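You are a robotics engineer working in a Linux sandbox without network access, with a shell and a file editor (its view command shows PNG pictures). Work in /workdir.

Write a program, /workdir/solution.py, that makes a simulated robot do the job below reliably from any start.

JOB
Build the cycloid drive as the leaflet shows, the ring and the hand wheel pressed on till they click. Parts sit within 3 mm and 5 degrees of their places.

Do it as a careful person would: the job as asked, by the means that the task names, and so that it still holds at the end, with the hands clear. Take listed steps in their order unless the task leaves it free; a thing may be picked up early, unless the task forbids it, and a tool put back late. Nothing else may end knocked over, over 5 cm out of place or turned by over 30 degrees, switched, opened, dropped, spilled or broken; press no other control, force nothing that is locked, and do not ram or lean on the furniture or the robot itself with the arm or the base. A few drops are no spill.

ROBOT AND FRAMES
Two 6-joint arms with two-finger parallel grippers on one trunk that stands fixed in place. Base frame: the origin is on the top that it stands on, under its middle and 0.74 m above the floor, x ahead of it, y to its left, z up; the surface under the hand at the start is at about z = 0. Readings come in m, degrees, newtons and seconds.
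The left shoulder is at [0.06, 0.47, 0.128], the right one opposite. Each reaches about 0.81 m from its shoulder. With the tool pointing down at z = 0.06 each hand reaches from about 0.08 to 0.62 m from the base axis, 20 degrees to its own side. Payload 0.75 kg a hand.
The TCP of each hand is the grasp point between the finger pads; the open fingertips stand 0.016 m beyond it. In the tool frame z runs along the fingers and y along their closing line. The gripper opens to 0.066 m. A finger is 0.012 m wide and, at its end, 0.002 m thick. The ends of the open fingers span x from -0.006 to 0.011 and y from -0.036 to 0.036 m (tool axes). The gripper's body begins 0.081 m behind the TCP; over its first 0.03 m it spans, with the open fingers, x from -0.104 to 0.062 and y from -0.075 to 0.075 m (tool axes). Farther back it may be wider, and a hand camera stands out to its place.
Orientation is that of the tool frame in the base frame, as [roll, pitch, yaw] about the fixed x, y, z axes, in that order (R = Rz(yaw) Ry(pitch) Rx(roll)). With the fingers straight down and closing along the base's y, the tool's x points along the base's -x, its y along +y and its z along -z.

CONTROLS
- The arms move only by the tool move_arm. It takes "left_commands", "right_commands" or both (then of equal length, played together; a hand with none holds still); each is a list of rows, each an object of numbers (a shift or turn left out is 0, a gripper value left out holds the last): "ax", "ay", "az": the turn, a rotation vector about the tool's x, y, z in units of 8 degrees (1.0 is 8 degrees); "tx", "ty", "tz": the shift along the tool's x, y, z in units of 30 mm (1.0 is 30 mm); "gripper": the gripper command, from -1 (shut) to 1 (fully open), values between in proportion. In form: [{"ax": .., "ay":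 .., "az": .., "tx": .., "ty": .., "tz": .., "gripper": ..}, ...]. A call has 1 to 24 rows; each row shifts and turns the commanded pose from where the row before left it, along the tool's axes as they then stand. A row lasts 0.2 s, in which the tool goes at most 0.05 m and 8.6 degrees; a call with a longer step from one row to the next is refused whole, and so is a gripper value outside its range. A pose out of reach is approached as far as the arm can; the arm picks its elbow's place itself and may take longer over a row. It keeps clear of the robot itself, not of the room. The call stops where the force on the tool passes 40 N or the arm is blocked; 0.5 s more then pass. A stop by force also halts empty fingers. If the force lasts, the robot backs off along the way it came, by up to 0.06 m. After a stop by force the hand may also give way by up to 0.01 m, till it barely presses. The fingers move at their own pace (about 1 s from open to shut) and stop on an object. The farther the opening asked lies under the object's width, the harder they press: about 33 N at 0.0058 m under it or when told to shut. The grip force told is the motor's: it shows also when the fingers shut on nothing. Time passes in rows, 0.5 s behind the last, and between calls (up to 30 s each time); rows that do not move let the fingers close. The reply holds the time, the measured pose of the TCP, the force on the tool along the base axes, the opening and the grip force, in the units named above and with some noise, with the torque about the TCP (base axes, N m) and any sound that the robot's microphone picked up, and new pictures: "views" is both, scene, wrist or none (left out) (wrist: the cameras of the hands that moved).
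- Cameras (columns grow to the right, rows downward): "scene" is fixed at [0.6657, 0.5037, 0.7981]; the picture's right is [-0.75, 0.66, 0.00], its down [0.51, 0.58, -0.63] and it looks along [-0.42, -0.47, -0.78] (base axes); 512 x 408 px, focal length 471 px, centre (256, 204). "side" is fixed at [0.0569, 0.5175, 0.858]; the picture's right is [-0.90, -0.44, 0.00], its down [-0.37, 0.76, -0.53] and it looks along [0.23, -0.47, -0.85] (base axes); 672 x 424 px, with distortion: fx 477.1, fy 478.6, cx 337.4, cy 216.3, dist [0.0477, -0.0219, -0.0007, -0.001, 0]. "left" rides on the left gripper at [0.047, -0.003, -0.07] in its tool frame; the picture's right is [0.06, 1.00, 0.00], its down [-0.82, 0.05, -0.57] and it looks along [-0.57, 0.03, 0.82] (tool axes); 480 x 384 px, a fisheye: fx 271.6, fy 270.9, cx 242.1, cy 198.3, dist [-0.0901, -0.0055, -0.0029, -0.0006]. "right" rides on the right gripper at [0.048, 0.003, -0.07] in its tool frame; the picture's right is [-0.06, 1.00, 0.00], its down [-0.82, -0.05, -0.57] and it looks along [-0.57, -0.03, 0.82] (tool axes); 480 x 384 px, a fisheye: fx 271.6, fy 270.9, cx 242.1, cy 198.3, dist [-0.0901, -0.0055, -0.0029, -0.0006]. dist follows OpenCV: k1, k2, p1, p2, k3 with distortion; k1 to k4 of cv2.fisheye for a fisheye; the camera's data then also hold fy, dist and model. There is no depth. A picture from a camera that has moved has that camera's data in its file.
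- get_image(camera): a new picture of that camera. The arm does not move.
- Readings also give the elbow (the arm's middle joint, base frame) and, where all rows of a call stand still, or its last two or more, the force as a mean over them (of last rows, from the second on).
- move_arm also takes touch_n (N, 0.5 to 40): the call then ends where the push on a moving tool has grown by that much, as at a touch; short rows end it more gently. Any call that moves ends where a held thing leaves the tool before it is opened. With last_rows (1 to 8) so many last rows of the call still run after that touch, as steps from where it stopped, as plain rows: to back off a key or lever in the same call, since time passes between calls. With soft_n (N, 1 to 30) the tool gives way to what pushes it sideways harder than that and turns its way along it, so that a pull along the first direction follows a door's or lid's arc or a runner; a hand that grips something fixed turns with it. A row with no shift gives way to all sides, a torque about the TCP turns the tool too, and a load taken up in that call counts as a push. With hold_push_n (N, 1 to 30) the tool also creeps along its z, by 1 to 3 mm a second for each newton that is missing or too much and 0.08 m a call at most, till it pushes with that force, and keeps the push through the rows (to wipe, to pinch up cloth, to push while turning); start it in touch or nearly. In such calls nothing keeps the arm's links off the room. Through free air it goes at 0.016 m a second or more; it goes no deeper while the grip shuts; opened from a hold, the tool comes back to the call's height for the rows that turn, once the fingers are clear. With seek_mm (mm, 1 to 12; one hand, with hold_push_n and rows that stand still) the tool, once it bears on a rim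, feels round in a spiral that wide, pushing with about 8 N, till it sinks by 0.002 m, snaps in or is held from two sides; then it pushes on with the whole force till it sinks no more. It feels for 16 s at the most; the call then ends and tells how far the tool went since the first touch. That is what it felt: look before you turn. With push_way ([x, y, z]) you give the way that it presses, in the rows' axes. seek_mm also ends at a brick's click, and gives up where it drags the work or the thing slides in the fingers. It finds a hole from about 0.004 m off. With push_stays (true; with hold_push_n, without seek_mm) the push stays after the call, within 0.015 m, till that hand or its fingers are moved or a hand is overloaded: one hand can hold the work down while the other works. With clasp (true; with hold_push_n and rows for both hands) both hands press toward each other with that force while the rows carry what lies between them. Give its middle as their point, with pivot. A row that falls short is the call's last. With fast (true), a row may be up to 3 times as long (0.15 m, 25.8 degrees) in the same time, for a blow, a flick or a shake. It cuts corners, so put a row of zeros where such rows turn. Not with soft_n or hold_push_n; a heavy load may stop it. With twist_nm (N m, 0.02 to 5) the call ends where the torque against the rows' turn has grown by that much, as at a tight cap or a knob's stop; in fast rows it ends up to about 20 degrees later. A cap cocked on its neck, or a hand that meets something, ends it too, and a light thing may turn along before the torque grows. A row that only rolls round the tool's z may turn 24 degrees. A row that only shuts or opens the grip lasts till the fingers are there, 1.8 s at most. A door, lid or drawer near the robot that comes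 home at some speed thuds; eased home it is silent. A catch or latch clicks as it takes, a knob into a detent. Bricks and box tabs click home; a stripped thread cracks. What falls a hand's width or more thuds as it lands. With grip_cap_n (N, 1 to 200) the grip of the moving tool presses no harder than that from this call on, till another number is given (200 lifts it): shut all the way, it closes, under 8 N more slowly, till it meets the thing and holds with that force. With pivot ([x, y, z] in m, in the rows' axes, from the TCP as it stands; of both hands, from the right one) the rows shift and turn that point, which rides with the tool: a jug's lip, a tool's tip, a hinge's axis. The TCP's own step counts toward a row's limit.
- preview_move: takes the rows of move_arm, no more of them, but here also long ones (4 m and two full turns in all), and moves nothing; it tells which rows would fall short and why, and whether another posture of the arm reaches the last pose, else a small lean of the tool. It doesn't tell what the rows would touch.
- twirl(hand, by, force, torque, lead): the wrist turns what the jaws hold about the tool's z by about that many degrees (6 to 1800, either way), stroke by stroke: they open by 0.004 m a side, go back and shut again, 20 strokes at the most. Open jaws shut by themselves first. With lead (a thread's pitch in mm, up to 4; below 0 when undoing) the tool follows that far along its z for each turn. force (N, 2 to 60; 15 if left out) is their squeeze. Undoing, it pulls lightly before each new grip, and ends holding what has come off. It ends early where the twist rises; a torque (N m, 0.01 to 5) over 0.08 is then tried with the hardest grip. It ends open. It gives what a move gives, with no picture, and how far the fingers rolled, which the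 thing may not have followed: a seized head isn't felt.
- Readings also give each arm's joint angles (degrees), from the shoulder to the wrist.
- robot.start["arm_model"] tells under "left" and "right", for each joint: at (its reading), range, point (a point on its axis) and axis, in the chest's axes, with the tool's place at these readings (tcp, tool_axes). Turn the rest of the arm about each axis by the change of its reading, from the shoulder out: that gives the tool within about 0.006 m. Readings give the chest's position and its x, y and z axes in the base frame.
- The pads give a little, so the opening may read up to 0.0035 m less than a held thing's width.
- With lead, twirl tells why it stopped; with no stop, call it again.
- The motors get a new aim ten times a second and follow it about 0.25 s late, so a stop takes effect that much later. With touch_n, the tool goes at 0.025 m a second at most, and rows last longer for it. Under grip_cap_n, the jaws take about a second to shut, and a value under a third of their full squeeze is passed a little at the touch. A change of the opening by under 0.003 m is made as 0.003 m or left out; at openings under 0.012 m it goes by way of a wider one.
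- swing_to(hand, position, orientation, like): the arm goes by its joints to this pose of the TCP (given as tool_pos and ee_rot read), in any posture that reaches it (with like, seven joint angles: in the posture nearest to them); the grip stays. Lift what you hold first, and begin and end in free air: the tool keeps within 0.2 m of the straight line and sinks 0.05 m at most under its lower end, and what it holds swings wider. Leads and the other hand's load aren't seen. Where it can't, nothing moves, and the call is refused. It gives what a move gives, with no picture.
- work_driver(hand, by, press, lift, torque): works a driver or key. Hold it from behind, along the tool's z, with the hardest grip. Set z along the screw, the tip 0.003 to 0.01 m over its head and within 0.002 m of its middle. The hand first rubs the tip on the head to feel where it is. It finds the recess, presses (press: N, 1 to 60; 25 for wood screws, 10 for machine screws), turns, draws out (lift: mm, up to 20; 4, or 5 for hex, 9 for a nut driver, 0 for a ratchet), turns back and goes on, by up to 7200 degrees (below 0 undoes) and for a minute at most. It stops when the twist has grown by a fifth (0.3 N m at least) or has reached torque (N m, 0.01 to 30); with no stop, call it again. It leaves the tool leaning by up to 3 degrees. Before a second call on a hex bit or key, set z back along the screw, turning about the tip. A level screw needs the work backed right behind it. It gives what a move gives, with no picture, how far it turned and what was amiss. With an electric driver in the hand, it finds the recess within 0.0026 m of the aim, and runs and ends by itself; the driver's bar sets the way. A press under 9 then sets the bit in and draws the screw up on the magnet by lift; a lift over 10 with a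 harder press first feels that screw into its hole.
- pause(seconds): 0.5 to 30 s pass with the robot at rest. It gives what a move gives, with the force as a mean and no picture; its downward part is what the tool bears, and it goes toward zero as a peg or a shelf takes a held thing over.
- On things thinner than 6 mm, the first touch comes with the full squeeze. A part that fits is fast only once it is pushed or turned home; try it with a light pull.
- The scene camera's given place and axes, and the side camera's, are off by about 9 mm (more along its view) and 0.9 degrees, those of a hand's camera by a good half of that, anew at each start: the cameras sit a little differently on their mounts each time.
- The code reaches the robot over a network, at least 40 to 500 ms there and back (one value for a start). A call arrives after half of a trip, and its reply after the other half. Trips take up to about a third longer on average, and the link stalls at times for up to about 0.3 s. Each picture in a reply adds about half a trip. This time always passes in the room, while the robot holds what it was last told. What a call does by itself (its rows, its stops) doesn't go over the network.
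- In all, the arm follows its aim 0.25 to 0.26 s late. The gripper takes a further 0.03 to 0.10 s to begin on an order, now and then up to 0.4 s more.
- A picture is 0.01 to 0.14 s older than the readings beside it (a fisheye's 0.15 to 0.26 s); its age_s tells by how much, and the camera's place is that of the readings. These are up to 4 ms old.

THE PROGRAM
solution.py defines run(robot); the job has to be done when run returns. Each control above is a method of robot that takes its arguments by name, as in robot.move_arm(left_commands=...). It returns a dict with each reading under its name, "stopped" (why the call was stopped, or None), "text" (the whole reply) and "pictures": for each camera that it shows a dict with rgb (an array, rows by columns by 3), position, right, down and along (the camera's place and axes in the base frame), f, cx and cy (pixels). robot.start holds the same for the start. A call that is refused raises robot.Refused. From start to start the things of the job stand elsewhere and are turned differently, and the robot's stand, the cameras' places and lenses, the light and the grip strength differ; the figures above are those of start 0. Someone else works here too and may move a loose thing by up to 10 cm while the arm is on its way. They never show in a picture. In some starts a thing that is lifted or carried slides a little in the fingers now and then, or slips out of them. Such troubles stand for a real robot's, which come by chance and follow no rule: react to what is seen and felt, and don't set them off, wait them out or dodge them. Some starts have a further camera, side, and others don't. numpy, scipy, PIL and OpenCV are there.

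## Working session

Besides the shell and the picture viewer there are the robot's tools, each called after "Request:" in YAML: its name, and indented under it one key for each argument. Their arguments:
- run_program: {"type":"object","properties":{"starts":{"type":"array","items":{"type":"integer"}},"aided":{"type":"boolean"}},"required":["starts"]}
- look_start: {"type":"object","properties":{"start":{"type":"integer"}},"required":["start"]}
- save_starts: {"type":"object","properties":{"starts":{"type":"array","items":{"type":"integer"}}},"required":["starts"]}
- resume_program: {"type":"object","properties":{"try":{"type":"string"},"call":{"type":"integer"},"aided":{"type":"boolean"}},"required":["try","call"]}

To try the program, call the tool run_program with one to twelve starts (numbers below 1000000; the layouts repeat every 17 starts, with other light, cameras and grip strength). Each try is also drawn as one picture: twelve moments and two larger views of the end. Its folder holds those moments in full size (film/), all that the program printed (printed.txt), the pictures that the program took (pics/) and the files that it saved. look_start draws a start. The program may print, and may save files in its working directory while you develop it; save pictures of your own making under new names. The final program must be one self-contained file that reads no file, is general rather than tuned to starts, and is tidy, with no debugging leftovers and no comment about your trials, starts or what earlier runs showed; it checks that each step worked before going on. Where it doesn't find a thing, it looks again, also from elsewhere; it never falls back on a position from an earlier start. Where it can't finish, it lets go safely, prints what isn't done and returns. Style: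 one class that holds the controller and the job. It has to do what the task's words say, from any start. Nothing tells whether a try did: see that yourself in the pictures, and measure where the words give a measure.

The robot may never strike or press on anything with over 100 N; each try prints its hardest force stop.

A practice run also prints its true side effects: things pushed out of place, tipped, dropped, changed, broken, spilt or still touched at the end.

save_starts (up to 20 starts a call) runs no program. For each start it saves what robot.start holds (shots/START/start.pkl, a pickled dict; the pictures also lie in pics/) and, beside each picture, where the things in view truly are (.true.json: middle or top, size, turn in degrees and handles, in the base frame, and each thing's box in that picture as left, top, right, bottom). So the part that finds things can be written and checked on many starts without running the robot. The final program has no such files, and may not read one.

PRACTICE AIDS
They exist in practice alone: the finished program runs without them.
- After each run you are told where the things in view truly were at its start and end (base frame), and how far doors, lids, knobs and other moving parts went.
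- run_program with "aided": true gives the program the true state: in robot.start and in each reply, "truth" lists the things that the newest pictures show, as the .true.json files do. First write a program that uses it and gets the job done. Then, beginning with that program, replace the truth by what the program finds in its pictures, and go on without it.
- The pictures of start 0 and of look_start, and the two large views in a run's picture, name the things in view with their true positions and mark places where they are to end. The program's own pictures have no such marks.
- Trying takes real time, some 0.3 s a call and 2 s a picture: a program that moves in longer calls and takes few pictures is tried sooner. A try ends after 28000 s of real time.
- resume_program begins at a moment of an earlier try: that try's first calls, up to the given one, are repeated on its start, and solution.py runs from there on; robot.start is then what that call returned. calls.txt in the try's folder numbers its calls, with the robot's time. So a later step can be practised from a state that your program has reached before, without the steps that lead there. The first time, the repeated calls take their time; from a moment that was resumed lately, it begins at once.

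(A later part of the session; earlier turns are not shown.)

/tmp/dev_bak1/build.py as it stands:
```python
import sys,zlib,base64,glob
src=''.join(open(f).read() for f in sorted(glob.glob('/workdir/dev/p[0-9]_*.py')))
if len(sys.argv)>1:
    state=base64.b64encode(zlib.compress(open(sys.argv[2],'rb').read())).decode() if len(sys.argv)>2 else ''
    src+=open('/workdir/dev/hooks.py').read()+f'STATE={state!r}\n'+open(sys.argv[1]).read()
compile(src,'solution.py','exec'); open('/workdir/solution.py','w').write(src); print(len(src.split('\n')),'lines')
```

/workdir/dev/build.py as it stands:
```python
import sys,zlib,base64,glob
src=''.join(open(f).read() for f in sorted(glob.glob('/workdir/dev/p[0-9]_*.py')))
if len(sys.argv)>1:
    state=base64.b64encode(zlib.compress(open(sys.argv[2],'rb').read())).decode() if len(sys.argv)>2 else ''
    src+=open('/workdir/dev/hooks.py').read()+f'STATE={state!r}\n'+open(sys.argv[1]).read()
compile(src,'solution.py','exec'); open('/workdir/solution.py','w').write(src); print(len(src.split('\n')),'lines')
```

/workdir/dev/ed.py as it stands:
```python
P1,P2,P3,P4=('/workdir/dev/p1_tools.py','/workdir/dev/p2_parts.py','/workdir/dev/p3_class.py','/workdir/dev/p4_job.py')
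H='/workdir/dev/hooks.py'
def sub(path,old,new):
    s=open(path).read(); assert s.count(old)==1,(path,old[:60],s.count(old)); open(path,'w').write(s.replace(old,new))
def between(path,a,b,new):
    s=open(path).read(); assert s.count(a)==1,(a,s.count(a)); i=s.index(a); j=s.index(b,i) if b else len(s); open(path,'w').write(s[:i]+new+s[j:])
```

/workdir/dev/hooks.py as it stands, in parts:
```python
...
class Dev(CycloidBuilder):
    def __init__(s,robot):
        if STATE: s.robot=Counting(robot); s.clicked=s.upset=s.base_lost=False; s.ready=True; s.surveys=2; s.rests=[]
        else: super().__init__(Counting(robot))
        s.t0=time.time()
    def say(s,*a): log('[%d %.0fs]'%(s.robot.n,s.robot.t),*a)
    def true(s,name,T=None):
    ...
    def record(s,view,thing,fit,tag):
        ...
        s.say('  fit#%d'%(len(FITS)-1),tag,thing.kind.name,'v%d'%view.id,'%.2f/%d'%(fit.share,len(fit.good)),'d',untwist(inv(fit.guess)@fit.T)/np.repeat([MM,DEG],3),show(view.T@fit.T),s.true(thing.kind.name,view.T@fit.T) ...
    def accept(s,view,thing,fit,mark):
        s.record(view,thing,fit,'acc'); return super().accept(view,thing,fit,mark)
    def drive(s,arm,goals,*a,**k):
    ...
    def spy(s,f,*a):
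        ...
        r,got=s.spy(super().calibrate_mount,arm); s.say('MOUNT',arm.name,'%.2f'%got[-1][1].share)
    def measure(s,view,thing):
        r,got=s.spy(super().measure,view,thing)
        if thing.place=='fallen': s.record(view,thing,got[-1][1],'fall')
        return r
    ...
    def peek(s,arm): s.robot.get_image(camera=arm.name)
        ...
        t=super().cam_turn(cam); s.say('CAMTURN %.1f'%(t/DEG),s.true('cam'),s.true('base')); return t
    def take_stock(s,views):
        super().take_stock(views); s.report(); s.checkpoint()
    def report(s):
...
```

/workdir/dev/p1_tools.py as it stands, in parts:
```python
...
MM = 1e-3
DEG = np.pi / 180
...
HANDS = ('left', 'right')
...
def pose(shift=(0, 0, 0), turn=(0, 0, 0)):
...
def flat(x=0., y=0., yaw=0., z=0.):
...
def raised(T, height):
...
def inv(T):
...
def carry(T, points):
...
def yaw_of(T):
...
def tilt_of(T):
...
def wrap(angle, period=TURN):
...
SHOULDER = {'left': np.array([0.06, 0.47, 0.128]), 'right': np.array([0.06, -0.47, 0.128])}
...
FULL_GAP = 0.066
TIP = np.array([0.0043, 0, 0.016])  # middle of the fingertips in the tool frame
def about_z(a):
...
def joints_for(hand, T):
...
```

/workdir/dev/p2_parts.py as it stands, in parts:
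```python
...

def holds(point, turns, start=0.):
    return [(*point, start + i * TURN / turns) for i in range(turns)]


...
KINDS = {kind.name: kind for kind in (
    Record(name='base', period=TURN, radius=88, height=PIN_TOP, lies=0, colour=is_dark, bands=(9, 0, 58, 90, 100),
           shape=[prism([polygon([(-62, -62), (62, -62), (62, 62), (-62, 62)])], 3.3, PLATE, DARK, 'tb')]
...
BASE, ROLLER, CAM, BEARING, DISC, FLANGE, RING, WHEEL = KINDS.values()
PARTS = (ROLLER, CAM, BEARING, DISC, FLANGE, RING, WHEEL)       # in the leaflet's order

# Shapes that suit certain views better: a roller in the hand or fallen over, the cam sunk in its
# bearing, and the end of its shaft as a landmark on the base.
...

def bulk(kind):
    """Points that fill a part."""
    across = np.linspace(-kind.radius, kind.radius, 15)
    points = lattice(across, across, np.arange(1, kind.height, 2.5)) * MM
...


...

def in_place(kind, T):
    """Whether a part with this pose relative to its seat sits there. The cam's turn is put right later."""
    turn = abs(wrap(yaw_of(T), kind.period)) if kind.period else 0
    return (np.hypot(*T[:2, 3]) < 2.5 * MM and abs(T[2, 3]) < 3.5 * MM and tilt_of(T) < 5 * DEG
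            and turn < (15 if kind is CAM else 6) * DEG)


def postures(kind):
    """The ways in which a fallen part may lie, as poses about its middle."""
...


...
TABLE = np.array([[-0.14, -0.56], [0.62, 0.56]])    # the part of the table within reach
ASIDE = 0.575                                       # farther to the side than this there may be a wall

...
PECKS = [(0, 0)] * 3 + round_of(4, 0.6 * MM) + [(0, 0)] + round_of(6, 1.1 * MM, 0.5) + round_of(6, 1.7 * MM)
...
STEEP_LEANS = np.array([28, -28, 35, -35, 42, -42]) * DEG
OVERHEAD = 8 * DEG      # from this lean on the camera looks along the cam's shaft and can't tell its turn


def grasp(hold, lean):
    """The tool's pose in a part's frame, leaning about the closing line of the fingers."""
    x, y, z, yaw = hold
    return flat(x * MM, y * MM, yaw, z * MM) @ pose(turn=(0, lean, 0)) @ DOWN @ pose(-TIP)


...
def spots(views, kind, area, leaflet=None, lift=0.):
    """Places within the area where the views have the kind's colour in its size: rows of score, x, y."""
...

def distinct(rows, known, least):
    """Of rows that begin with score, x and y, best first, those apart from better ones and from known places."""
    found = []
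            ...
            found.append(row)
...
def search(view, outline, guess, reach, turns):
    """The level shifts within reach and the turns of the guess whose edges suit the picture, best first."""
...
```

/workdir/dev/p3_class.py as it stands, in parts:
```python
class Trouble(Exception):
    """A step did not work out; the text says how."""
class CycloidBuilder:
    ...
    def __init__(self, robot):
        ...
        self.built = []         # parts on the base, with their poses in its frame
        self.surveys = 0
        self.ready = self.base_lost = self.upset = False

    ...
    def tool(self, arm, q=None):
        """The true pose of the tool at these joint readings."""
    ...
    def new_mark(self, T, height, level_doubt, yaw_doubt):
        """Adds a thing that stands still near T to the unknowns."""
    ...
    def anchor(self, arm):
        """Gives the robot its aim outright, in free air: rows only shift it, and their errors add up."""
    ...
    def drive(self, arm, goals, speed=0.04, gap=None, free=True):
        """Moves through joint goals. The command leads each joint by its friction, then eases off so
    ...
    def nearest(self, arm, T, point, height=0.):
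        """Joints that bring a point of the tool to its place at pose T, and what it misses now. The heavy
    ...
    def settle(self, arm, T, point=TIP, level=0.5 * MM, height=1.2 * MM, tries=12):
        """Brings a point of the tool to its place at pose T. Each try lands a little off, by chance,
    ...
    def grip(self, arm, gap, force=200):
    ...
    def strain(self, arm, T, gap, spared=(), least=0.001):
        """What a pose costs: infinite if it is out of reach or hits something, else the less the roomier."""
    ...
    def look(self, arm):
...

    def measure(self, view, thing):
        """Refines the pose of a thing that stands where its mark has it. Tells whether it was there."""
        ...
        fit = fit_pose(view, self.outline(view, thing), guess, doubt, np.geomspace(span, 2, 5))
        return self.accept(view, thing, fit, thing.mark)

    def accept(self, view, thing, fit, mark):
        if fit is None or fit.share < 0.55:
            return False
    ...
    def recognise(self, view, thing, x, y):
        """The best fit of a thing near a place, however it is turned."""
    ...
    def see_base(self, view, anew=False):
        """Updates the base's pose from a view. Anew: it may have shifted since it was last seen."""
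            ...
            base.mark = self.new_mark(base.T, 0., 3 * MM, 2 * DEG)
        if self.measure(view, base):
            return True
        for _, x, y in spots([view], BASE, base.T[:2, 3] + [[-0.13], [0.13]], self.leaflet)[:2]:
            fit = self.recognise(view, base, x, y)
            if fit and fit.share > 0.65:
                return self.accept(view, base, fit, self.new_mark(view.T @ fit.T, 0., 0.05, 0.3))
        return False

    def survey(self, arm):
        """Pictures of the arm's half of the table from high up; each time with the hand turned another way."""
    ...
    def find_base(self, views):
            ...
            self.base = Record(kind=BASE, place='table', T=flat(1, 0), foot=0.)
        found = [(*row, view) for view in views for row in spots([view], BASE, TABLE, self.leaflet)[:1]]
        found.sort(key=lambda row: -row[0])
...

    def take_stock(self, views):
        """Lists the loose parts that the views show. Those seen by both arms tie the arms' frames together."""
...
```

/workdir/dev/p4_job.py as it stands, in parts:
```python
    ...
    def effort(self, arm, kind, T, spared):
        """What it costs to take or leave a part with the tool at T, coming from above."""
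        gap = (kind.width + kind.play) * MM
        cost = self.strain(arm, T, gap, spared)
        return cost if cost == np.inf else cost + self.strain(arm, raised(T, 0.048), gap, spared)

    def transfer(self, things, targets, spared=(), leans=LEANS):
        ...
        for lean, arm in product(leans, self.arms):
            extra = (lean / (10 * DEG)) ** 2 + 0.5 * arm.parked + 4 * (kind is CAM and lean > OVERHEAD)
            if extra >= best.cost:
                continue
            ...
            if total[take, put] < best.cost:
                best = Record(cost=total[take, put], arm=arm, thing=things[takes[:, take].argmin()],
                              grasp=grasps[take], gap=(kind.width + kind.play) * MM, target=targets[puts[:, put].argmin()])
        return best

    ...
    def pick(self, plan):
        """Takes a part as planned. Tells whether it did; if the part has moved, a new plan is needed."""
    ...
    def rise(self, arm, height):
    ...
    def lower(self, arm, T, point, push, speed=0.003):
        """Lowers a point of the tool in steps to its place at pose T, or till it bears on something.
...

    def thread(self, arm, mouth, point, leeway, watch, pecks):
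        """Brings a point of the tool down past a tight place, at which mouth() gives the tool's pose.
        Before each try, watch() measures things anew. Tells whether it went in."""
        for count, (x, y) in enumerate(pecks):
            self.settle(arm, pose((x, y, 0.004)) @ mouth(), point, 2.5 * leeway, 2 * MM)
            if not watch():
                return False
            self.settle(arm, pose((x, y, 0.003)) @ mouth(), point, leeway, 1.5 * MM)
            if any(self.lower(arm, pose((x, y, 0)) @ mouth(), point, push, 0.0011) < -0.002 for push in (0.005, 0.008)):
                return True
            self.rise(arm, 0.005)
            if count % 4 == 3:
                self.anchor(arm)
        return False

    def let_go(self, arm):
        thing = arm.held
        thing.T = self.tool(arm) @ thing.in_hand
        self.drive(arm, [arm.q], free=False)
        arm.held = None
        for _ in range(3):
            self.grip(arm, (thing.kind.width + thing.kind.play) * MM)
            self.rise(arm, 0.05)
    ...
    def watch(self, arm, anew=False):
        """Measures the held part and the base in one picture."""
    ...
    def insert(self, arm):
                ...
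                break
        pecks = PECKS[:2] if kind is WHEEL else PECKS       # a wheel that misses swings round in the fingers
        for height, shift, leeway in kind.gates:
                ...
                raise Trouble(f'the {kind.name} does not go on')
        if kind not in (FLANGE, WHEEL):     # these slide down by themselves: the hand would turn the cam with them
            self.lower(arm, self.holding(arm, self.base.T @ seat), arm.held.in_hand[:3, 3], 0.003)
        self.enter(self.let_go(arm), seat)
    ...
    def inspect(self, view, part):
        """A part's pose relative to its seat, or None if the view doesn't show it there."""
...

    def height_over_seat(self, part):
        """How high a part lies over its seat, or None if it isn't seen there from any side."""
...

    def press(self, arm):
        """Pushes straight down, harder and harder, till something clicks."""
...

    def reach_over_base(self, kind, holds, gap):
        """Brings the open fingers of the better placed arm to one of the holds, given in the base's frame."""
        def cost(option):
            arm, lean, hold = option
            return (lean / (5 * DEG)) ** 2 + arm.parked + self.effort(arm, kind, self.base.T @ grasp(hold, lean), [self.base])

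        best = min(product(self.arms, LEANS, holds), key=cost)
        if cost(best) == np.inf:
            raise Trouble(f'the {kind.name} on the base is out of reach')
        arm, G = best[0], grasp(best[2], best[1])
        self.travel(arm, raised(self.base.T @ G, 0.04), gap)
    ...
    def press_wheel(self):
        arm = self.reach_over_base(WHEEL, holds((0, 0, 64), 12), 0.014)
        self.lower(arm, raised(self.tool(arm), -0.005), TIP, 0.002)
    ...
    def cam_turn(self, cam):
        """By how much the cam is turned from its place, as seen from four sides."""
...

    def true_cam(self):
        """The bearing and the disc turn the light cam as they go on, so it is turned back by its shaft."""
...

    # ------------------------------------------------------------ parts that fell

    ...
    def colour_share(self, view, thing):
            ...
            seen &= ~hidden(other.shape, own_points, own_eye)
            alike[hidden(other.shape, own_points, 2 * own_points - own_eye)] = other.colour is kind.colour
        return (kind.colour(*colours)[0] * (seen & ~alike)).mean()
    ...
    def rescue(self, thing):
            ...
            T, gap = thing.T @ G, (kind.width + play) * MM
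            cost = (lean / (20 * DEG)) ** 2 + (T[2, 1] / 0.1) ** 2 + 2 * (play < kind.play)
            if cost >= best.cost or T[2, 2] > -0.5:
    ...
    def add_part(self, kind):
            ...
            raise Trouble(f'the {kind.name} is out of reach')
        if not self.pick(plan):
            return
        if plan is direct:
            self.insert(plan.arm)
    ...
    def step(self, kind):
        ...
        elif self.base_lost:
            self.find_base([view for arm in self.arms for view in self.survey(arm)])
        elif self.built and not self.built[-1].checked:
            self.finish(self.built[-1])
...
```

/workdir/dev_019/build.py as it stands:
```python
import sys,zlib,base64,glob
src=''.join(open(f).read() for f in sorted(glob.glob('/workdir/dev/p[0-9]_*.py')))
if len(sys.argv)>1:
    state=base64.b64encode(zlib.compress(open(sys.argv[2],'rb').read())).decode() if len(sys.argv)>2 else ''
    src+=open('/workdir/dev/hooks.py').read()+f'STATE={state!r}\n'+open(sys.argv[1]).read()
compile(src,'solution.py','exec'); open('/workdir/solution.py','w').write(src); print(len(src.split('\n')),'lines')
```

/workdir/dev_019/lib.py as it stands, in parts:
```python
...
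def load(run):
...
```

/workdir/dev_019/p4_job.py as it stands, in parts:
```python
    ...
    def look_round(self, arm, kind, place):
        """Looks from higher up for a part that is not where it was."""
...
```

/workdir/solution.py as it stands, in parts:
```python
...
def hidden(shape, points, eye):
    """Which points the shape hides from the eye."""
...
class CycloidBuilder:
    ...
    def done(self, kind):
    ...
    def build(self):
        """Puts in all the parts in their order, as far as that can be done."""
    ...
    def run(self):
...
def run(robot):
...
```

```bash
cd /workdir; cat > dev/t13.py <<'E'
import glob,re,collections,numpy as np
np.set_printoptions(precision=2,suppress=True)
S=collections.defaultdict(list)
for f in sorted(glob.glob('runs/02[12]*/log.txt')+glob.glob('runs/01[89]*/log.txt')):
    kind=None; L=open(f).read().split('\n')
    for i,l in enumerate(L):
        m=re.search(r'PICK (\w+)',l)
        if m: kind=m.group(1)
        m=re.search(r'lower (\w+) push (\d): \[ *(\S+) +(\S+) +(\S+?) *\] F',l)
        if m and m.group(2)=='5':
            e=[float(x) for x in m.groups()[2:]]; S[m.group(1),kind if m.group(1)=='hand' else '',e[2]<-2.7].append(e)
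        if m and m.group(1)=='wheel' and m.group(2) in '58' and -4.5<float(m.group(5))<-2:
            nxt=next((k for k in L[i+1:] if 'INSPECT' in k or 'TROUBLE' in k or 'lower' in k),''); done=next((k for k in L[i+1:] if 'DONE' in k),'')
            print(f[5:17],re.sub(' +',' ',l)[:60],re.search(r'yaw (\S+)',l).group(1) if 'yaw' in l else '','->',re.sub(' +',' ',nxt)[:60],re.findall(r'yaw (\S+)',done)[1:])
for k in sorted(S): a=np.array(S[k]); print(k,len(a),a.mean(0),a.std(0))
E
python3 dev/t13.py
```

```text
019_start103 [554 1061s] lower wheel push 5: [ 0.64 -0.12 -2.8 ] F [-2.0, 51.0 -> [559 1069s] INSPECT wheel None ['51.0', '51.0']
019_start115 [683 1243s] lower wheel push 8: [ 0.15 -0.03 -4.21] F [0.3,  -95.0 -> [688 1250s] INSPECT wheel [-0.4 -0.5 0.6] yaw 2.4 tilt 0.4 ['-95.0', '-95.0']
019_start117 [811 1362s] lower wheel push 8: [ 1.64 0.87 -2.84] F [-1.1,  100.0 -> [816 1369s] INSPECT wheel None ['100.0', '91.0']
019_start123 [609 1132s] lower wheel push 5: [ 0.52 0.23 -2.56] F [0.2, - -93.0 -> [614 1140s] INSPECT wheel [ 0.3 -0.7 0.1] yaw 1.1 tilt 0.1 ['-93.0', '-92.0']
021_start126 [1198 2244s] lower wheel push 5: [ 0.23 -0.17 -2.29] F [0.6, -76.0 -> [1203 2251s] INSPECT wheel [ 0.1 -0.1 -0.1] yaw 0.3 tilt 0.3 ['-76.0', '-77.0']
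022_start134 [624 1068s] lower wheel push 5: [ 0.44 -0.33 -3.48] F [0.1,  92.0 -> [629 1075s] INSPECT wheel [ 0.5 -0. 0.8] yaw -3.8 tilt 0.2 ['92.0', '91.0']
022_start144 [569 1084s] lower wheel push 5: [ 0.2 -0.18 -4.47] F [0.6, - 176.0 -> [574 1091s] INSPECT wheel [0.2 0.1 0.7] yaw -1.6 tilt 0.2 ['176.0', '176.0']
('bearing', '', False) 22 [ 1.65 -0.22 -1.51] [0.48 0.53 0.52]
('bearing', '', True) 74 [-0.1  -0.01 -5.77] [0.69 0.33 1.1 ]
('cam', '', False) 42 [2.53 0.13 1.43] [0.93 0.47 1.34]
('cam', '', True) 33 [ 0.28 -0.09 -5.37] [0.54 0.29 1.32]
('disc', '', False) 40 [ 1.04 -0.02  0.52] [1.43 0.37 2.12]
('disc', '', True) 63 [-0.11 -0.04 -5.68] [0.57 0.4  1.23]
('flange', '', False) 12 [ 2.17 -0.08 -0.9 ] [0.58 0.5  0.54]
('flange', '', True) 27 [-0.   -0.05 -5.39] [0.81 0.35 1.42]
('hand', 'bearing', True) 45 [-0.32 -0.08 -5.46] [0.79 0.37 0.9 ]
('hand', 'cam', False) 1 [ 0.66 -0.2  -2.47] [0. 0. 0.]
('hand', 'cam', True) 52 [-0.19 -0.01 -5.15] [0.79 0.48 0.89]
('hand', 'disc', False) 7 [ 1.85 -0.14 -0.46] [1.01 0.16 0.89]
('hand', 'disc', True) 41 [ 0.02  0.08 -4.48] [0.8  0.44 0.76]
('hand', 'flange', True) 41 [-0.09 -0.01 -4.94] [0.72 0.39 0.58]
('hand', 'ring', True) 30 [-0.42 -0.01 -5.31] [0.63 0.38 0.76]
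('hand', 'roller', False) 3 [2.24 1.27 1.13] [2.02 1.52 4.74]
('hand', 'roller', True) 344 [-0.16  0.02 -5.25] [0.81 0.4  0.88]
('hand', 'wheel', False) 23 [ 1.14 -0.02 -0.19] [1.21 1.35 2.06]
('hand', 'wheel', True) 38 [ 0.11  0.11 -4.92] [0.82 0.57 0.9 ]
('ring', '', False) 51 [ 0.84 -0.13  0.74] [0.8  0.3  0.56]
('ring', '', True) 20 [-0.07 -0.17 -4.87] [0.39 0.31 1.04]
('roller', '', False) 67 [ 0.69 -0.04 -1.06] [0.69 0.36 0.9 ]
('roller', '', True) 253 [-0.02 -0.03 -5.15] [0.34 0.31 1.1 ]
('wheel', '', False) 31 [ 1.39  0.2  -0.52] [0.8  0.47 1.53]
('wheel', '', True) 19 [ 0.08 -0.05 -5.42] [0.49 0.32 1.2 ]
```

```bash
cd /workdir; grep -c "lower hand push 5" runs/022*/log.txt | head -3; for r in 022_start138 022_start140; do echo $r; grep -E "CAMTURN|lower (flange|wheel)|INSPECT (flange|wheel)|DONE (disc|flange|ring|wheel)|TROUBLE|PICK wheel|snap" runs/$r/log.txt | sed -E 's/  +/ /g; s/\[ /[/g; s/ yaw / y/g; s/ tilt / t/g; s/ [0-9]+s\]/]/; s/TRUE \[[^]]*\]//g; s/F \[[^]]*\]//' | cut -c1-130; done; cat dev/drift.py
```

```text
runs/022_start133/log.txt:13
runs/022_start134/log.txt:14
runs/022_start135/log.txt:15
022_start138
[425] CAMTURN 8.6  y-26.0 t0  y-36.0 t0
[452] CAMTURN 2.9  y-35.0 t0  y-36.0 t0
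[482] CAMTURN -2.2  y-39.0 t0  y-36.0 t0
[494] DONE disc False  y83.0 t0 cam  y-37.0 t0 base  y-36.0 t0
[519] lower flange push 5: [0.35 0.25 -4.69]   y-38.0 t1
[524] INSPECT flange [0.2 0.1 0.1] y0.2 t0.5
[524] DONE flange False  y84.0 t0 cam  y-38.0 t0 base  y-36.0 t0
 TEXT 586 heard: snap
[592] DONE ring True  y67.0 t0 cam  y-38.0 t0 base  y-36.0 t0
[592] PICK wheel right cost 0.7 [425.6 -386.5 0. ] y-18.7 t0.0 lean 7 to [380. -12. 40.]
[615] lower wheel push 5: [0.76 -0.09 -1.5 ]   y-38.0 t0
[617] lower wheel push 8: [1.72 0.21 -1.47]   y-38.0 t1
[625] lower wheel push 5: [1.96 -0.24 -1.45]   y-38.0 t0
[627] lower wheel push 8: [2.31 0.06 -1.51]   y-38.0 t0
[628] TROUBLE the wheel does not go on in ['add_part', 'insert']
[637] lower wheel push 4: [2.04 0.78 0.05]   y-38.0 t0
[643] PICK wheel right cost 0.7 [240.1 22.2 0. ] y-36.7 t0.0 lean 7 to [381. -12. 40.]
[667] lower wheel push 5: [-0.36 0.26 -6.39]   y-38.0 t1
[672] INSPECT wheel [0.1 -0.1 0.8] y0.1 t0.2
 TEXT 683 heard: snap
[688] INSPECT wheel [-0. -0. -0.1] y-3.5 t0.5
[688] DONE wheel True  y-85.0 t0 cam  y-42.0 t0 base  y-36.0 t0
022_start140
[453] CAMTURN 4.1  y-86.0 t0  y-92.0 t0
[477] CAMTURN 1.5  y-90.0 t0  y-92.0 t0
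[477] DONE disc False  y-92.0 t0 cam  y-90.0 t0 base  y-92.0 t0
[501] lower flange push 5: [0.47 -0.26 -4.98]   y-90.0 t1
[506] INSPECT flange [-0.1 -0.1 0.6] y1.6 t0.3
[506] DONE flange False  y-90.0 t0 cam  y-88.0 t0 base  y-92.0 t0
 TEXT 553 heard: snap
[559] DONE ring True  y-41.0 t0 cam  y-88.0 t0 base  y-92.0 t0
[559] PICK wheel right cost 0.0 [302. -294. 0.] y-8.6 t0.0 lean 0 to [310. -46. 40.]
[580] lower wheel push 5: [2.06 0.49 -0.97]   y-88.0 t0
[582] lower wheel push 8: [3.07 0.61 -1.49]   y-88.0 t0
[594] lower wheel push 5: [0.64 0.44 -1.22]   y-88.0 t3
[596] lower wheel push 8: [1.94 0.48 -1.21]   y-88.0 t4
[597] TROUBLE the wheel does not go on in ['add_part', 'insert']
[607] lower wheel push 4: [1.74 0.15 -0.48]   y-88.0 t0
[613] PICK wheel right cost 0.1 [200.4 41.7 0. ] y87.0 t0.0 lean 0 to [310. -47. 40.]
[638] lower wheel push 5: [1.15 0.24 -0.94]   y-87.0 t1
[640] lower wheel push 8: [1.72 0.24 -1.14]   y-86.0 t2
[649] lower wheel push 5: [-0.05 -0.29 -4.85]   y-85.0 t0
[654] INSPECT wheel [-0.3 -0.1 0.3] y-0.0 t0.1
 TEXT 666 heard: snap
[671] INSPECT wheel [-0.4 -0.2 0.1] y1.9 t0.3
[671] DONE wheel True  y44.0 t0 cam  y-84.0 t0 base  y-92.0 t0
import re,glob,sys
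for run in sorted(glob.glob(f'runs/{sys.argv[1]}_start*')):
    L=open(run+'/log.txt').read(); out=[]; by=None
    for l in L.split('\n'):
        m=re.search(r'base TRUE \[[^]]*\] yaw (\S+)',l)
        if m: by=float(m.group(1))
        w=lambda y:'%+d'%((float(y)-by+180)%360-180)
        m=re.search(r'DONE (\w+) (\S*).* cam TRUE \[[^]]*\] yaw (\S+)',l)
        if m and m.group(1)!='roller': out.append('%s%s%s'%(m.group(1)[:2].upper(),'*'*(m.group(2)=='True'),w(m.group(3))))
        m=re.search(r'CAMTURN (\S+) TRUE \[[^]]*\] yaw (\S+)',l)
        if m: out.append('(est %s true %s)'%(m.group(1),w(m.group(2))))
        m=re.search(r'lower (flange|wheel).*TRUE \[[^]]*\] yaw (\S+)',l)
        if m: out.append(m.group(1)[0]+w(m.group(2)))
    print(run[-3:],' '.join(out))
```

```bash
cd /workdir; python3 dev/drift.py 022 021 2>&1 | tail -24
```

```text
133 CA-2 BE-5 (est -6.0 true -6) (est -2.1 true +0) (est -0.3 true +1) DI+1 f+1 FL+1 RI*+1 w+2 WH*+2
134 CA-3 BE-7 (est -7.0 true -7) (est 0.3 true +0) DI+0 f+0 f+0 f+0 FL+1 RI*+1 w+1 w+1 w+1 WH*+1
135 CA+1 BE+1 (est -5.5 true -7) (est -1.4 true -2) DI-1 f-1 f-1 f-1 FL-3 RI*-3 w-3 w-3 w-3 w-4 w-4 w-4 w-5 WH*-4
136 CA+2 BE+2 (est -4.2 true -5) (est -2.4 true -2) (est 0.1 true +0) DI+0 f+0 FL+1 RI*+1 w+2 w+2 w+2 w+3 w+3 w+3 WH*+3
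137 CA+0 BE-5 (est -6.2 true -6) (est -0.5 true +0) DI+0 f+0 FL+0 RI*+0 w-1 w-2 w-2 WH*-1
138 CA+1 BE+9 (est 8.6 true +10) (est 2.9 true +1) (est -2.2 true -3) DI-1 f-2 FL-2 RI*-2 w-2 w-2 w-2 w-2 w-2 w-2 WH*-6
139 CA-4 BE+2 (est -10.5 true -11) (est -0.2 true -1) DI-1 f-2 FL-3 RI*-3 w-3 WH*-4
140 CA+0 BE+5 (est 4.1 true +6) (est 1.5 true +2) DI+2 f+2 FL+4 RI*+4 w+4 w+4 w+4 w+4 w+4 w+5 w+6 w+7 WH*+8
141 CA-2 BE-6 (est -0.7 true -3) DI-3 f-1 FL-3 RI*-3 w-3 WH*-3
142 CA-1 BE-12 (est -6.6 true -8) (est -2.1 true -2) (est -0.6 true +0) DI+0 f+0 f+0 f+0 FL-1 RI*-1 w-1 WH*-1
143 CA-14 BE-12 (est -6.4 true -7) (est -1.8 true +0) (est 0.3 true +2) DI+2 f+2 f+2 f+3 FL+3 RI*+3 w+4 WH*+3
144 CA-5 BE-4 (est -9.6 true -9) (est -0.4 true +0) DI+0 f+0 FL+0 RI*+0 w+0 WH*+0
```

```bash
cd /workdir; ls . start0 start0/pics shots 2>/dev/null | head -80; f=$(ls shots/*/pics/*scene*.true.json shots/*/*scene*.true.json 2>/dev/null | head -1); echo $f; python3 -c "
import json,sys
d=json.load(open('$f'))
print(type(d), d.keys() if isinstance(d,dict) else len(d))
for t in (d if isinstance(d,list) else d.get('things',[])):
    if t['name']!='roller': print(t)
"
```

```text
.:
dev
dev_019
pics
runs
shots
solution.py
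start0

shots:
0
1
10
11
12
13
14
15
16
2
3
4
5
6
7
8
9

start0:
pics

start0/pics:
000_left.json
000_left.png
000_right.json
000_right.png
000_scene.json
000_scene.png
000_side.json
000_side.png
shots/0/pics/000_scene.true.json
<class 'dict'> dict_keys(['time_s', 'things'])
{'name': 'drive base', 'centre': [0.311, -0.031, 0.018], 'size': [0.124, 0.124, 0.036], 'yaw': -90.0, 'tilt': 0, 'foot_top_z': [0.0, 0.036], 'box': [176, 175, 257, 240]}
{'name': 'eccentric cam', 'centre': [0.195, -0.019, 0.021], 'size': [0.019, 0.019, 0.042], 'yaw': -109.0, 'tilt': 0, 'foot_top_z': [0.0, 0.042], 'box': [256, 170, 264, 186]}
{'name': 'cam bearing', 'centre': [0.435, -0.204, 0.005], 'size': [0.032, 0.032, 0.01], 'yaw': 92.0, 'tilt': 0, 'foot_top_z': [0.0, 0.01], 'box': [115, 183, 131, 197]}
{'name': 'lobed disc', 'centre': [0.307, -0.164, 0.014], 'size': [0.073, 0.08, 0.01], 'yaw': -91.0, 'tilt': 0, 'foot_top_z': [0.009, 0.019], 'box': [164, 154, 197, 183]}
{'name': 'output flange', 'centre': [0.289, -0.262, 0.014], 'size': [0.059, 0.053, 0.027], 'yaw': -60.0, 'tilt': 0, 'foot_top_z': [0.0, 0.027], 'box': [147, 135, 170, 155]}
{'name': 'pin ring', 'centre': [0.391, 0.237, 0.012], 'size': [0.108, 0.108, 0.006], 'yaw': -89.0, 'tilt': 0, 'foot_top_z': [0.009, 0.015], 'box': [245, 286, 306, 343]}
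{'name': 'hand wheel', 'centre': [0.169, -0.104, 0.009], 'size': [0.039, 0.039, 0.018], 'yaw': -59.0, 'tilt': 0, 'foot_top_z': [0.0, 0.018], 'box': [235, 147, 253, 162]}
{'name': 'disc rest', 'centre': [0.307, -0.164, 0.005], 'size': [0.056, 0.036, 0.009], 'yaw': -91.0, 'tilt': 0, 'foot_top_z': [0.0, 0.009], 'box': [170, 160, 192, 179]}
{'name': 'ring rest', 'centre': [0.391, 0.237, 0.005], 'size': [0.094, 0.06, 0.009], 'yaw': -89.0, 'tilt': 0, 'foot_top_z': [0.0, 0.009], 'box': [245, 301, 306, 345]}
```

View /workdir/start0/pics/000_scene.png

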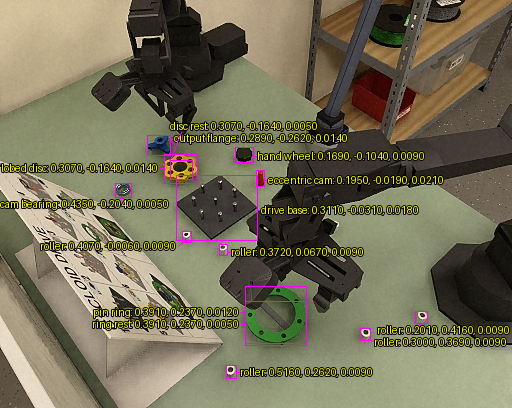

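```bash
cd /workdir; cp -r dev dev_023 2>/dev/null; rm -f dev_023/*.png; cat > /tmp/e.py <<'E'
exec(open('/workdir/dev/ed.py').read())
# ---- parts
sub(P2,'''def holds(point, turns, start=0.):''','''def is_base(*colours):
    return np.max([test(*colours) for test in (is_dark, is_yellow, is_green, is_blue)], 0)


def holds(point, turns, start=0.):''')
sub(P2,"lies=0, colour=is_dark, bands=(9, 0, 58, 90, 100),","lies=0, colour=is_base, bands=(9, 0, 58, 90, 100),")
sub(P2,'''PARTS = (ROLLER, CAM, BEARING, DISC, FLANGE, RING, WHEEL)       # in the leaflet's order
''','''PARTS = (ROLLER, CAM, BEARING, DISC, FLANGE, RING, WHEEL)       # in the leaflet's order
ON_SHAFT = (FLANGE, WHEEL)                                      # rubbed along its shaft, these turn the cam
''')
between(P2,'def in_place(kind, T):','def postures','''def in_place(kind, T):
    """Whether a part with this pose relative to its seat sits there. Cam and wheel are turned right later."""
    turn = abs(wrap(yaw_of(T), kind.period)) if kind.period else 0
    return (np.hypot(*T[:2, 3]) < 2.2 * MM and abs(T[2, 3]) < 3.5 * MM and tilt_of(T) < 5 * DEG
            and turn < (15 if kind in (CAM, WHEEL) else 6) * DEG)


''')
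sub(P2,'''OVERHEAD = 8 * DEG      # from this lean on the camera looks along the cam's shaft and can't tell its turn
''','''OVERHEAD = 8 * DEG      # from this lean on the camera looks along the cam's shaft and can't tell its turn
WEDGING = 16 * DEG      # from this lean on the fingers wedge in the disc's holes


def unsuited(kind, lean):
    """The extra cost of taking a part with a lean that doesn't suit it."""
    return 4 * (kind is CAM and lean > OVERHEAD) + 30 * (kind is DISC and abs(lean) > WEDGING)
''')
sub(P2,'''ASIDE = 0.575 ''','''FEET = [np.zeros(2)] + [SHOULDER[hand][:2] for hand in HANDS]       # where the robot stands on it
ASIDE = 0.575 ''')
sub(P2,'''def distinct(rows, known, least):''','''def base_spots(view, area, leaflet):
    """Like spots for the base, without the robot and the floor behind it, which are as dark."""
    return distinct([row for row in spots([view], BASE, area, leaflet) if row[1] > 0], FEET, 0.12)


def distinct(rows, known, least):''')
# ---- seeing
sub(P3,"        self.surveys = 0\n","        self.flops = []         # the arms and leans of the last tries to take a part, if they failed\n        self.surveys = 0\n")
sub(P3,'''    def measure(self, view, thing):''','''    def measure(self, view, thing, least=0.55):''')
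sub(P3,'''        return self.accept(view, thing, fit, thing.mark)

    def accept(self, view, thing, fit, mark):
        if fit is None or fit.share < 0.55:''','''        return self.accept(view, thing, fit, thing.mark, least)

    def accept(self, view, thing, fit, mark, least=0.55):
        if fit is None or fit.share < least:''')
between(P3,'''        if self.measure(view, base):''','''    def survey(self, arm):''','''        if self.measure(view, base):
            return True
        for _, x, y in base_spots(view, base.T[:2, 3] + [[-0.13], [0.13]], self.leaflet)[:2]:
            fit = self.recognise(view, base, x, y)
            if fit and fit.share > 0.65:
                return self.accept(view, base, fit, self.new_mark(view.T @ fit.T, 0., 0.05, 0.3))
        return bool(self.built) and self.measure(view, base, 0.45)      # parts on it make its pins hard to see

''')
between(P3,'''        found = [(*row, view) for view in views for row in spots([view], BASE''','''    def take_stock''','''        found = [(*row, view) for view in views for row in base_spots(view, TABLE, self.leaflet)[:2]]
        found.sort(key=lambda row: -row[0])
        fits = [(self.recognise(view, self.base, x, y), view) for _, x, y, view in found[:5]]
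        fits = sorted((entry for entry in fits if entry[0]), key=lambda entry: -entry[0].good.sum() * entry[0].share)
        for fit, view in fits:
            if self.accept(view, self.base, fit, self.new_mark(view.T @ fit.T, 0., 0.1, 0.3)):
                return
        raise Trouble('the base is not in sight')

    def regain_base(self):
        """Looks for the base round its last place, then all over the table."""
        if not any(self.see_base(view, anew=True) for view in self.look_round(self.base.T[:3, 3], 0.26)):
            self.find_base([view for arm in self.arms for view in self.survey(arm)])
        self.base_lost = False

''')
# ---- job
sub(P4,"            self.find_base([view for arm in self.arms for view in self.survey(arm)])\n","            self.regain_base()\n")
sub(P4,"            extra = (lean / (10 * DEG)) ** 2 + 0.5 * arm.parked + 4 * (kind is CAM and lean > OVERHEAD)\n",
"""            extra = (lean / (10 * DEG)) ** 2 + unsuited(kind, lean) + 0.5 * arm.parked
            extra += 1.5 * self.flops.count((arm.name, lean))
""")
sub(P4,"""                best = Record(cost=total[take, put], arm=arm, thing=things[takes[:, take].argmin()],
                              grasp=grasps[take], gap=(kind.width + kind.play) * MM, target=targets[puts[:, put].argmin()])
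""","""                best = Record(cost=total[take, put], arm=arm, lean=lean, grasp=grasps[take], gap=open_gap(kind),
                              thing=things[takes[:, take].argmin()], target=targets[puts[:, put].argmin()])
""")
sub(P2,'''def bulk(kind):''','''def open_gap(kind):
    """The gap with which the fingers pass over a part."""
    return (kind.width + kind.play) * MM


def bulk(kind):''')
sub(P4,"""        gap = (kind.width + kind.play) * MM
        cost = self.strain(arm, T, gap, spared)
        return cost if cost == np.inf else cost + self.strain(arm, raised(T, 0.048), gap, spared)
""","""        cost = self.strain(arm, T, open_gap(kind), spared)
        return cost if cost == np.inf else cost + self.strain(arm, raised(T, 0.048), open_gap(kind), spared)
""")
sub(P4,"self.grip(arm, (thing.kind.width + thing.kind.play) * MM)","self.grip(arm, open_gap(thing.kind))")
sub(P4,"""        if not self.pick(plan):
            return
        if plan is direct:""","""        self.flops.append((plan.arm.name, plan.lean))
        if not self.pick(plan):
            return
        self.flops = []
        if plan is direct:""")
sub(P4,"cost = (lean / (20 * DEG)) ** 2 + (T[2, 1] / 0.1) ** 2 + 2 * (play < kind.play)","cost = (lean / (20 * DEG)) ** 2 + unsuited(kind, lean) + (T[2, 1] / 0.1) ** 2 + 2 * (play < kind.play)")
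between(P4,'''    def thread(self''','''    def let_go''','''    def thread(self, arm, mouth, point, leeway, watch, pecks):
        """Brings a point of the tool down past a tight place, at which mouth() gives the tool's pose.
        Before each try, watch() measures things anew. Tells whether it went in.

        An arm that bears on a rim slides away from its shoulder, so it comes down on the near side."""
        pushes = PUSHES[:1] if arm.held and arm.held.kind in ON_SHAFT else PUSHES
        for count, (x, y) in enumerate(pecks):
            near = about_z(arm.q[0])[:, 0] * -1.5 * MM
            self.settle(arm, pose(near + (x, y, 0.004)) @ mouth(), point, 2.5 * leeway, 2 * MM)
            if not watch():
                return False
            self.settle(arm, pose(near + (x, y, 0.003)) @ mouth(), point, leeway, 1.5 * MM)
            for push, sunk, share in pushes:
                height = self.lower(arm, pose(share * near + (x, y, 0)) @ mouth(), point, push, 0.0011)
                if height < -(sunk if arm.held else 0.0027):
                    return True
            self.rise(arm, 0.005 - min(height, 0))
            if count % 4 == 3:
                self.anchor(arm)
        return False

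''')
sub(P2,'''
LEANS = ''','''# The pushes of each try: how deep they aim, how deep a held part has to get, and how far to the near side.
PUSHES = ((5 * MM, 3.2 * MM, 0.3), (8 * MM, 4.2 * MM, 0.7))

LEANS = ''')
sub(P4,"pecks = PECKS[:2] if kind is WHEEL else PECKS ","pecks = PECKS[:3] if kind is WHEEL else PECKS ")
sub(P4,"        if kind not in (FLANGE, WHEEL):     # these slide down by themselves: the hand would turn the cam with them\n","        if kind not in ON_SHAFT:        # those slide down by themselves\n")
between(P4,'''    def height_over_seat''','''    def press(self''','''    def check_seat(self, part):
        """How high a part lies over its seat and how it is turned, or None unless two views show it there."""
        arm = next((arm for arm in self.arms if not arm.parked), self.arms[0])
        found = []
        for views in ([self.look(arm)], self.look_round(self.base.T[:3, 3], 0.19)):
            for view in views:
                T = self.inspect(view, part) if self.see_base(view, anew=True) else None
                found += [] if T is None else [(T[2, 3], yaw_of(T))]
                if len(found) == 2:
                    height, turn = np.mean(found, 0)
                    return Record(height=height, turn=turn)
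        return None

''')
between(P4,'''    def reach_over_base''','''        best = min(product(self.arms, LEANS, holds)''','''    def reach_over_base(self, kind, holds, gap):
        """Brings the open fingers of the better placed arm to one of the holds, given in the base's frame.
        Fingers in line with the shoulder are preferred, as they turn nothing when the arm slides."""
        def cost(option):
            arm, lean, hold = option
            T = self.base.T @ grasp(hold, lean)
            askew = np.cos(yaw_of(T) - joints_for(arm.name, T)[0]) ** 2 * (kind is WHEEL)
            return (lean / (5 * DEG)) ** 2 + 3 * askew + arm.parked + self.effort(arm, kind, T, [self.base])

''')
sub(P4,"holds((0, 0, 64), 12), 0.014)","holds((0, 0, 64), 24), 0.014)")
between(P4,'''    def true_cam(self):''','''    # ------------------------------------------------------------ parts that fell''','''    def turn_back(self, kind, holds, turn):
        """Grips a part on the base's axis by one of the holds and undoes a turn of it."""
        arm = self.reach_over_base(kind, holds, open_gap(kind))
        self.grip(arm, 0)
        axis = flat(*carry(self.tool(arm), TIP)[:2])
        goal, _ = self.nearest(arm, axis @ flat(yaw=-turn) @ inv(axis) @ self.tool(arm), TIP, 2 * MM)
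        self.drive(arm, [goal], free=False)
        self.grip(arm, open_gap(kind))
        self.rise(arm, 0.04)
        self.grip(arm, FULL_GAP)

    def true_cam(self):
        """The bearing and the disc turn the light cam as they go on, so it is turned back by its shaft."""
        cam = next(part for part in self.built if part.kind is CAM)
        for allowed in np.array([0.9, 1.1, 1.3, 1.5, 2]) * DEG:
            turn = self.cam_turn(cam)
            if abs(turn) < allowed:
                return
            self.turn_back(CAM, holds((0, 0, 40), 12), turn)

    def true_wheel(self, wheel, seen, wish):
        """The wheel takes the cam along if it turns as it is pressed on, so it is turned back as it was."""
        for _ in range(3):
            if seen is None or abs(seen.turn - wish) < 1.5 * DEG:
                return
            self.turn_back(WHEEL, holds((0, 0, 47), 8, seen.turn), seen.turn - wish)
            seen = self.check_seat(wheel)

    def finish(self, part):
        """Checks that the part sits at its seat, and does what else it needs there."""
        kind = part.kind
        before = seen = self.check_seat(part)
        if kind in (RING, WHEEL) and not self.clicked and (seen or kind is WHEEL):
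            (self.press_ring if kind is RING else self.press_wheel)()
            seen = self.check_seat(part)
            if not self.clicked and seen and (kind is WHEEL or seen.height > 1.3 * MM):
                raise Trouble(f'the {kind.name} has not clicked')
        if not seen and not (kind is WHEEL and self.clicked):
            self.built.pop()
            raise Trouble(f'the {kind.name} is not at its seat')
        if kind is DISC:
            self.true_cam()
        if kind is WHEEL:
            self.true_wheel(part, seen, np.clip(before.turn if before else 0, -2.5 * DEG, 2.5 * DEG))
        part.checked = True

''')
sub(P4,"other.colour is kind.colour","kind is WHEEL and other is BASE")
sub(H,"def accept(s,view,thing,fit,mark):\n        s.record(view,thing,fit,'acc'); return super().accept(view,thing,fit,mark)","def accept(s,view,thing,fit,mark,*a):\n        s.record(view,thing,fit,'acc'); return super().accept(view,thing,fit,mark,*a)")
sub(H,"def measure(s,view,thing):\n        r,got=s.spy(super().measure,view,thing)","def measure(s,view,thing,*a):\n        r,got=s.spy(super().measure,view,thing,*a)")
sub(H,"s.surveys=2; s.rests=[]","s.surveys=2; s.rests=[]; s.flops=[]")
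sub(H,"    def take_stock(s,views):","    def turn_back(s,kind,holds,turn):\n        s.say('TURNBACK',kind.name,'%.1f'%(turn/DEG)); super().turn_back(kind,holds,turn); s.peek(next(a for a in s.arms if not a.parked)); s.say('TURNED',s.true('cam'),s.true('wheel'),s.true('base'))\n    def take_stock(s,views):")
E
python3 /tmp/e.py; grep -n "alike\[" dev/p4_job.py dev_023/p4_job.py; grep -n "kind in (\|kind not in\|in ON_SHAFT" dev/p*_*.py
```

```text
dev/p4_job.py:492:            alike[hidden(other.shape, own_points, 2 * own_points - own_eye)] = kind is WHEEL and other is BASE
dev_023/p4_job.py:465:            alike[hidden(other.shape, own_points, 2 * own_points - own_eye)] = other.colour is kind.colour
dev/p2_parts.py:65:KINDS = {kind.name: kind for kind in (
dev/p2_parts.py:132:            and turn < (15 if kind in (CAM, WHEEL) else 6) * DEG)
dev/p4_job.py:183:        pushes = PUSHES[:1] if arm.held and arm.held.kind in ON_SHAFT else PUSHES
dev/p4_job.py:278:        if kind not in ON_SHAFT:        # those slide down by themselves
dev/p4_job.py:403:        if kind in (RING, WHEEL) and not self.clicked and (seen or kind is WHEEL):
```

```bash
cd /workdir; python3 - <<'E'
exec(open('/workdir/dev/ed.py').read())
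sub(P4,"""            alike[hidden(other.shape, own_points, 2 * own_points - own_eye)] = kind is WHEEL and other is BASE
""","""            backed = hidden(other.shape, own_points, 2 * own_points - own_eye)
            alike[backed] = other is kind or (kind is WHEEL and other is BASE)
""")
E
cat > dev/e10.py <<'E'
def experiment(d):
    d.build()
    if d.done(WHEEL):
        w=d.built[-1]; seen=d.check_seat(w)
        if seen:
            d.say('WHEELTEST'); d.turn_back(WHEEL,holds((0,0,47),8,seen.turn),4*DEG); d.true_wheel(w,d.check_seat(w),seen.turn)
    d.run(); d.report()
E
python3 dev/build.py dev/e10.py; python3 -c "import solution"; python3 -m pyflakes solution.py 2>/dev/null | head
```

```text
2044 lines
```

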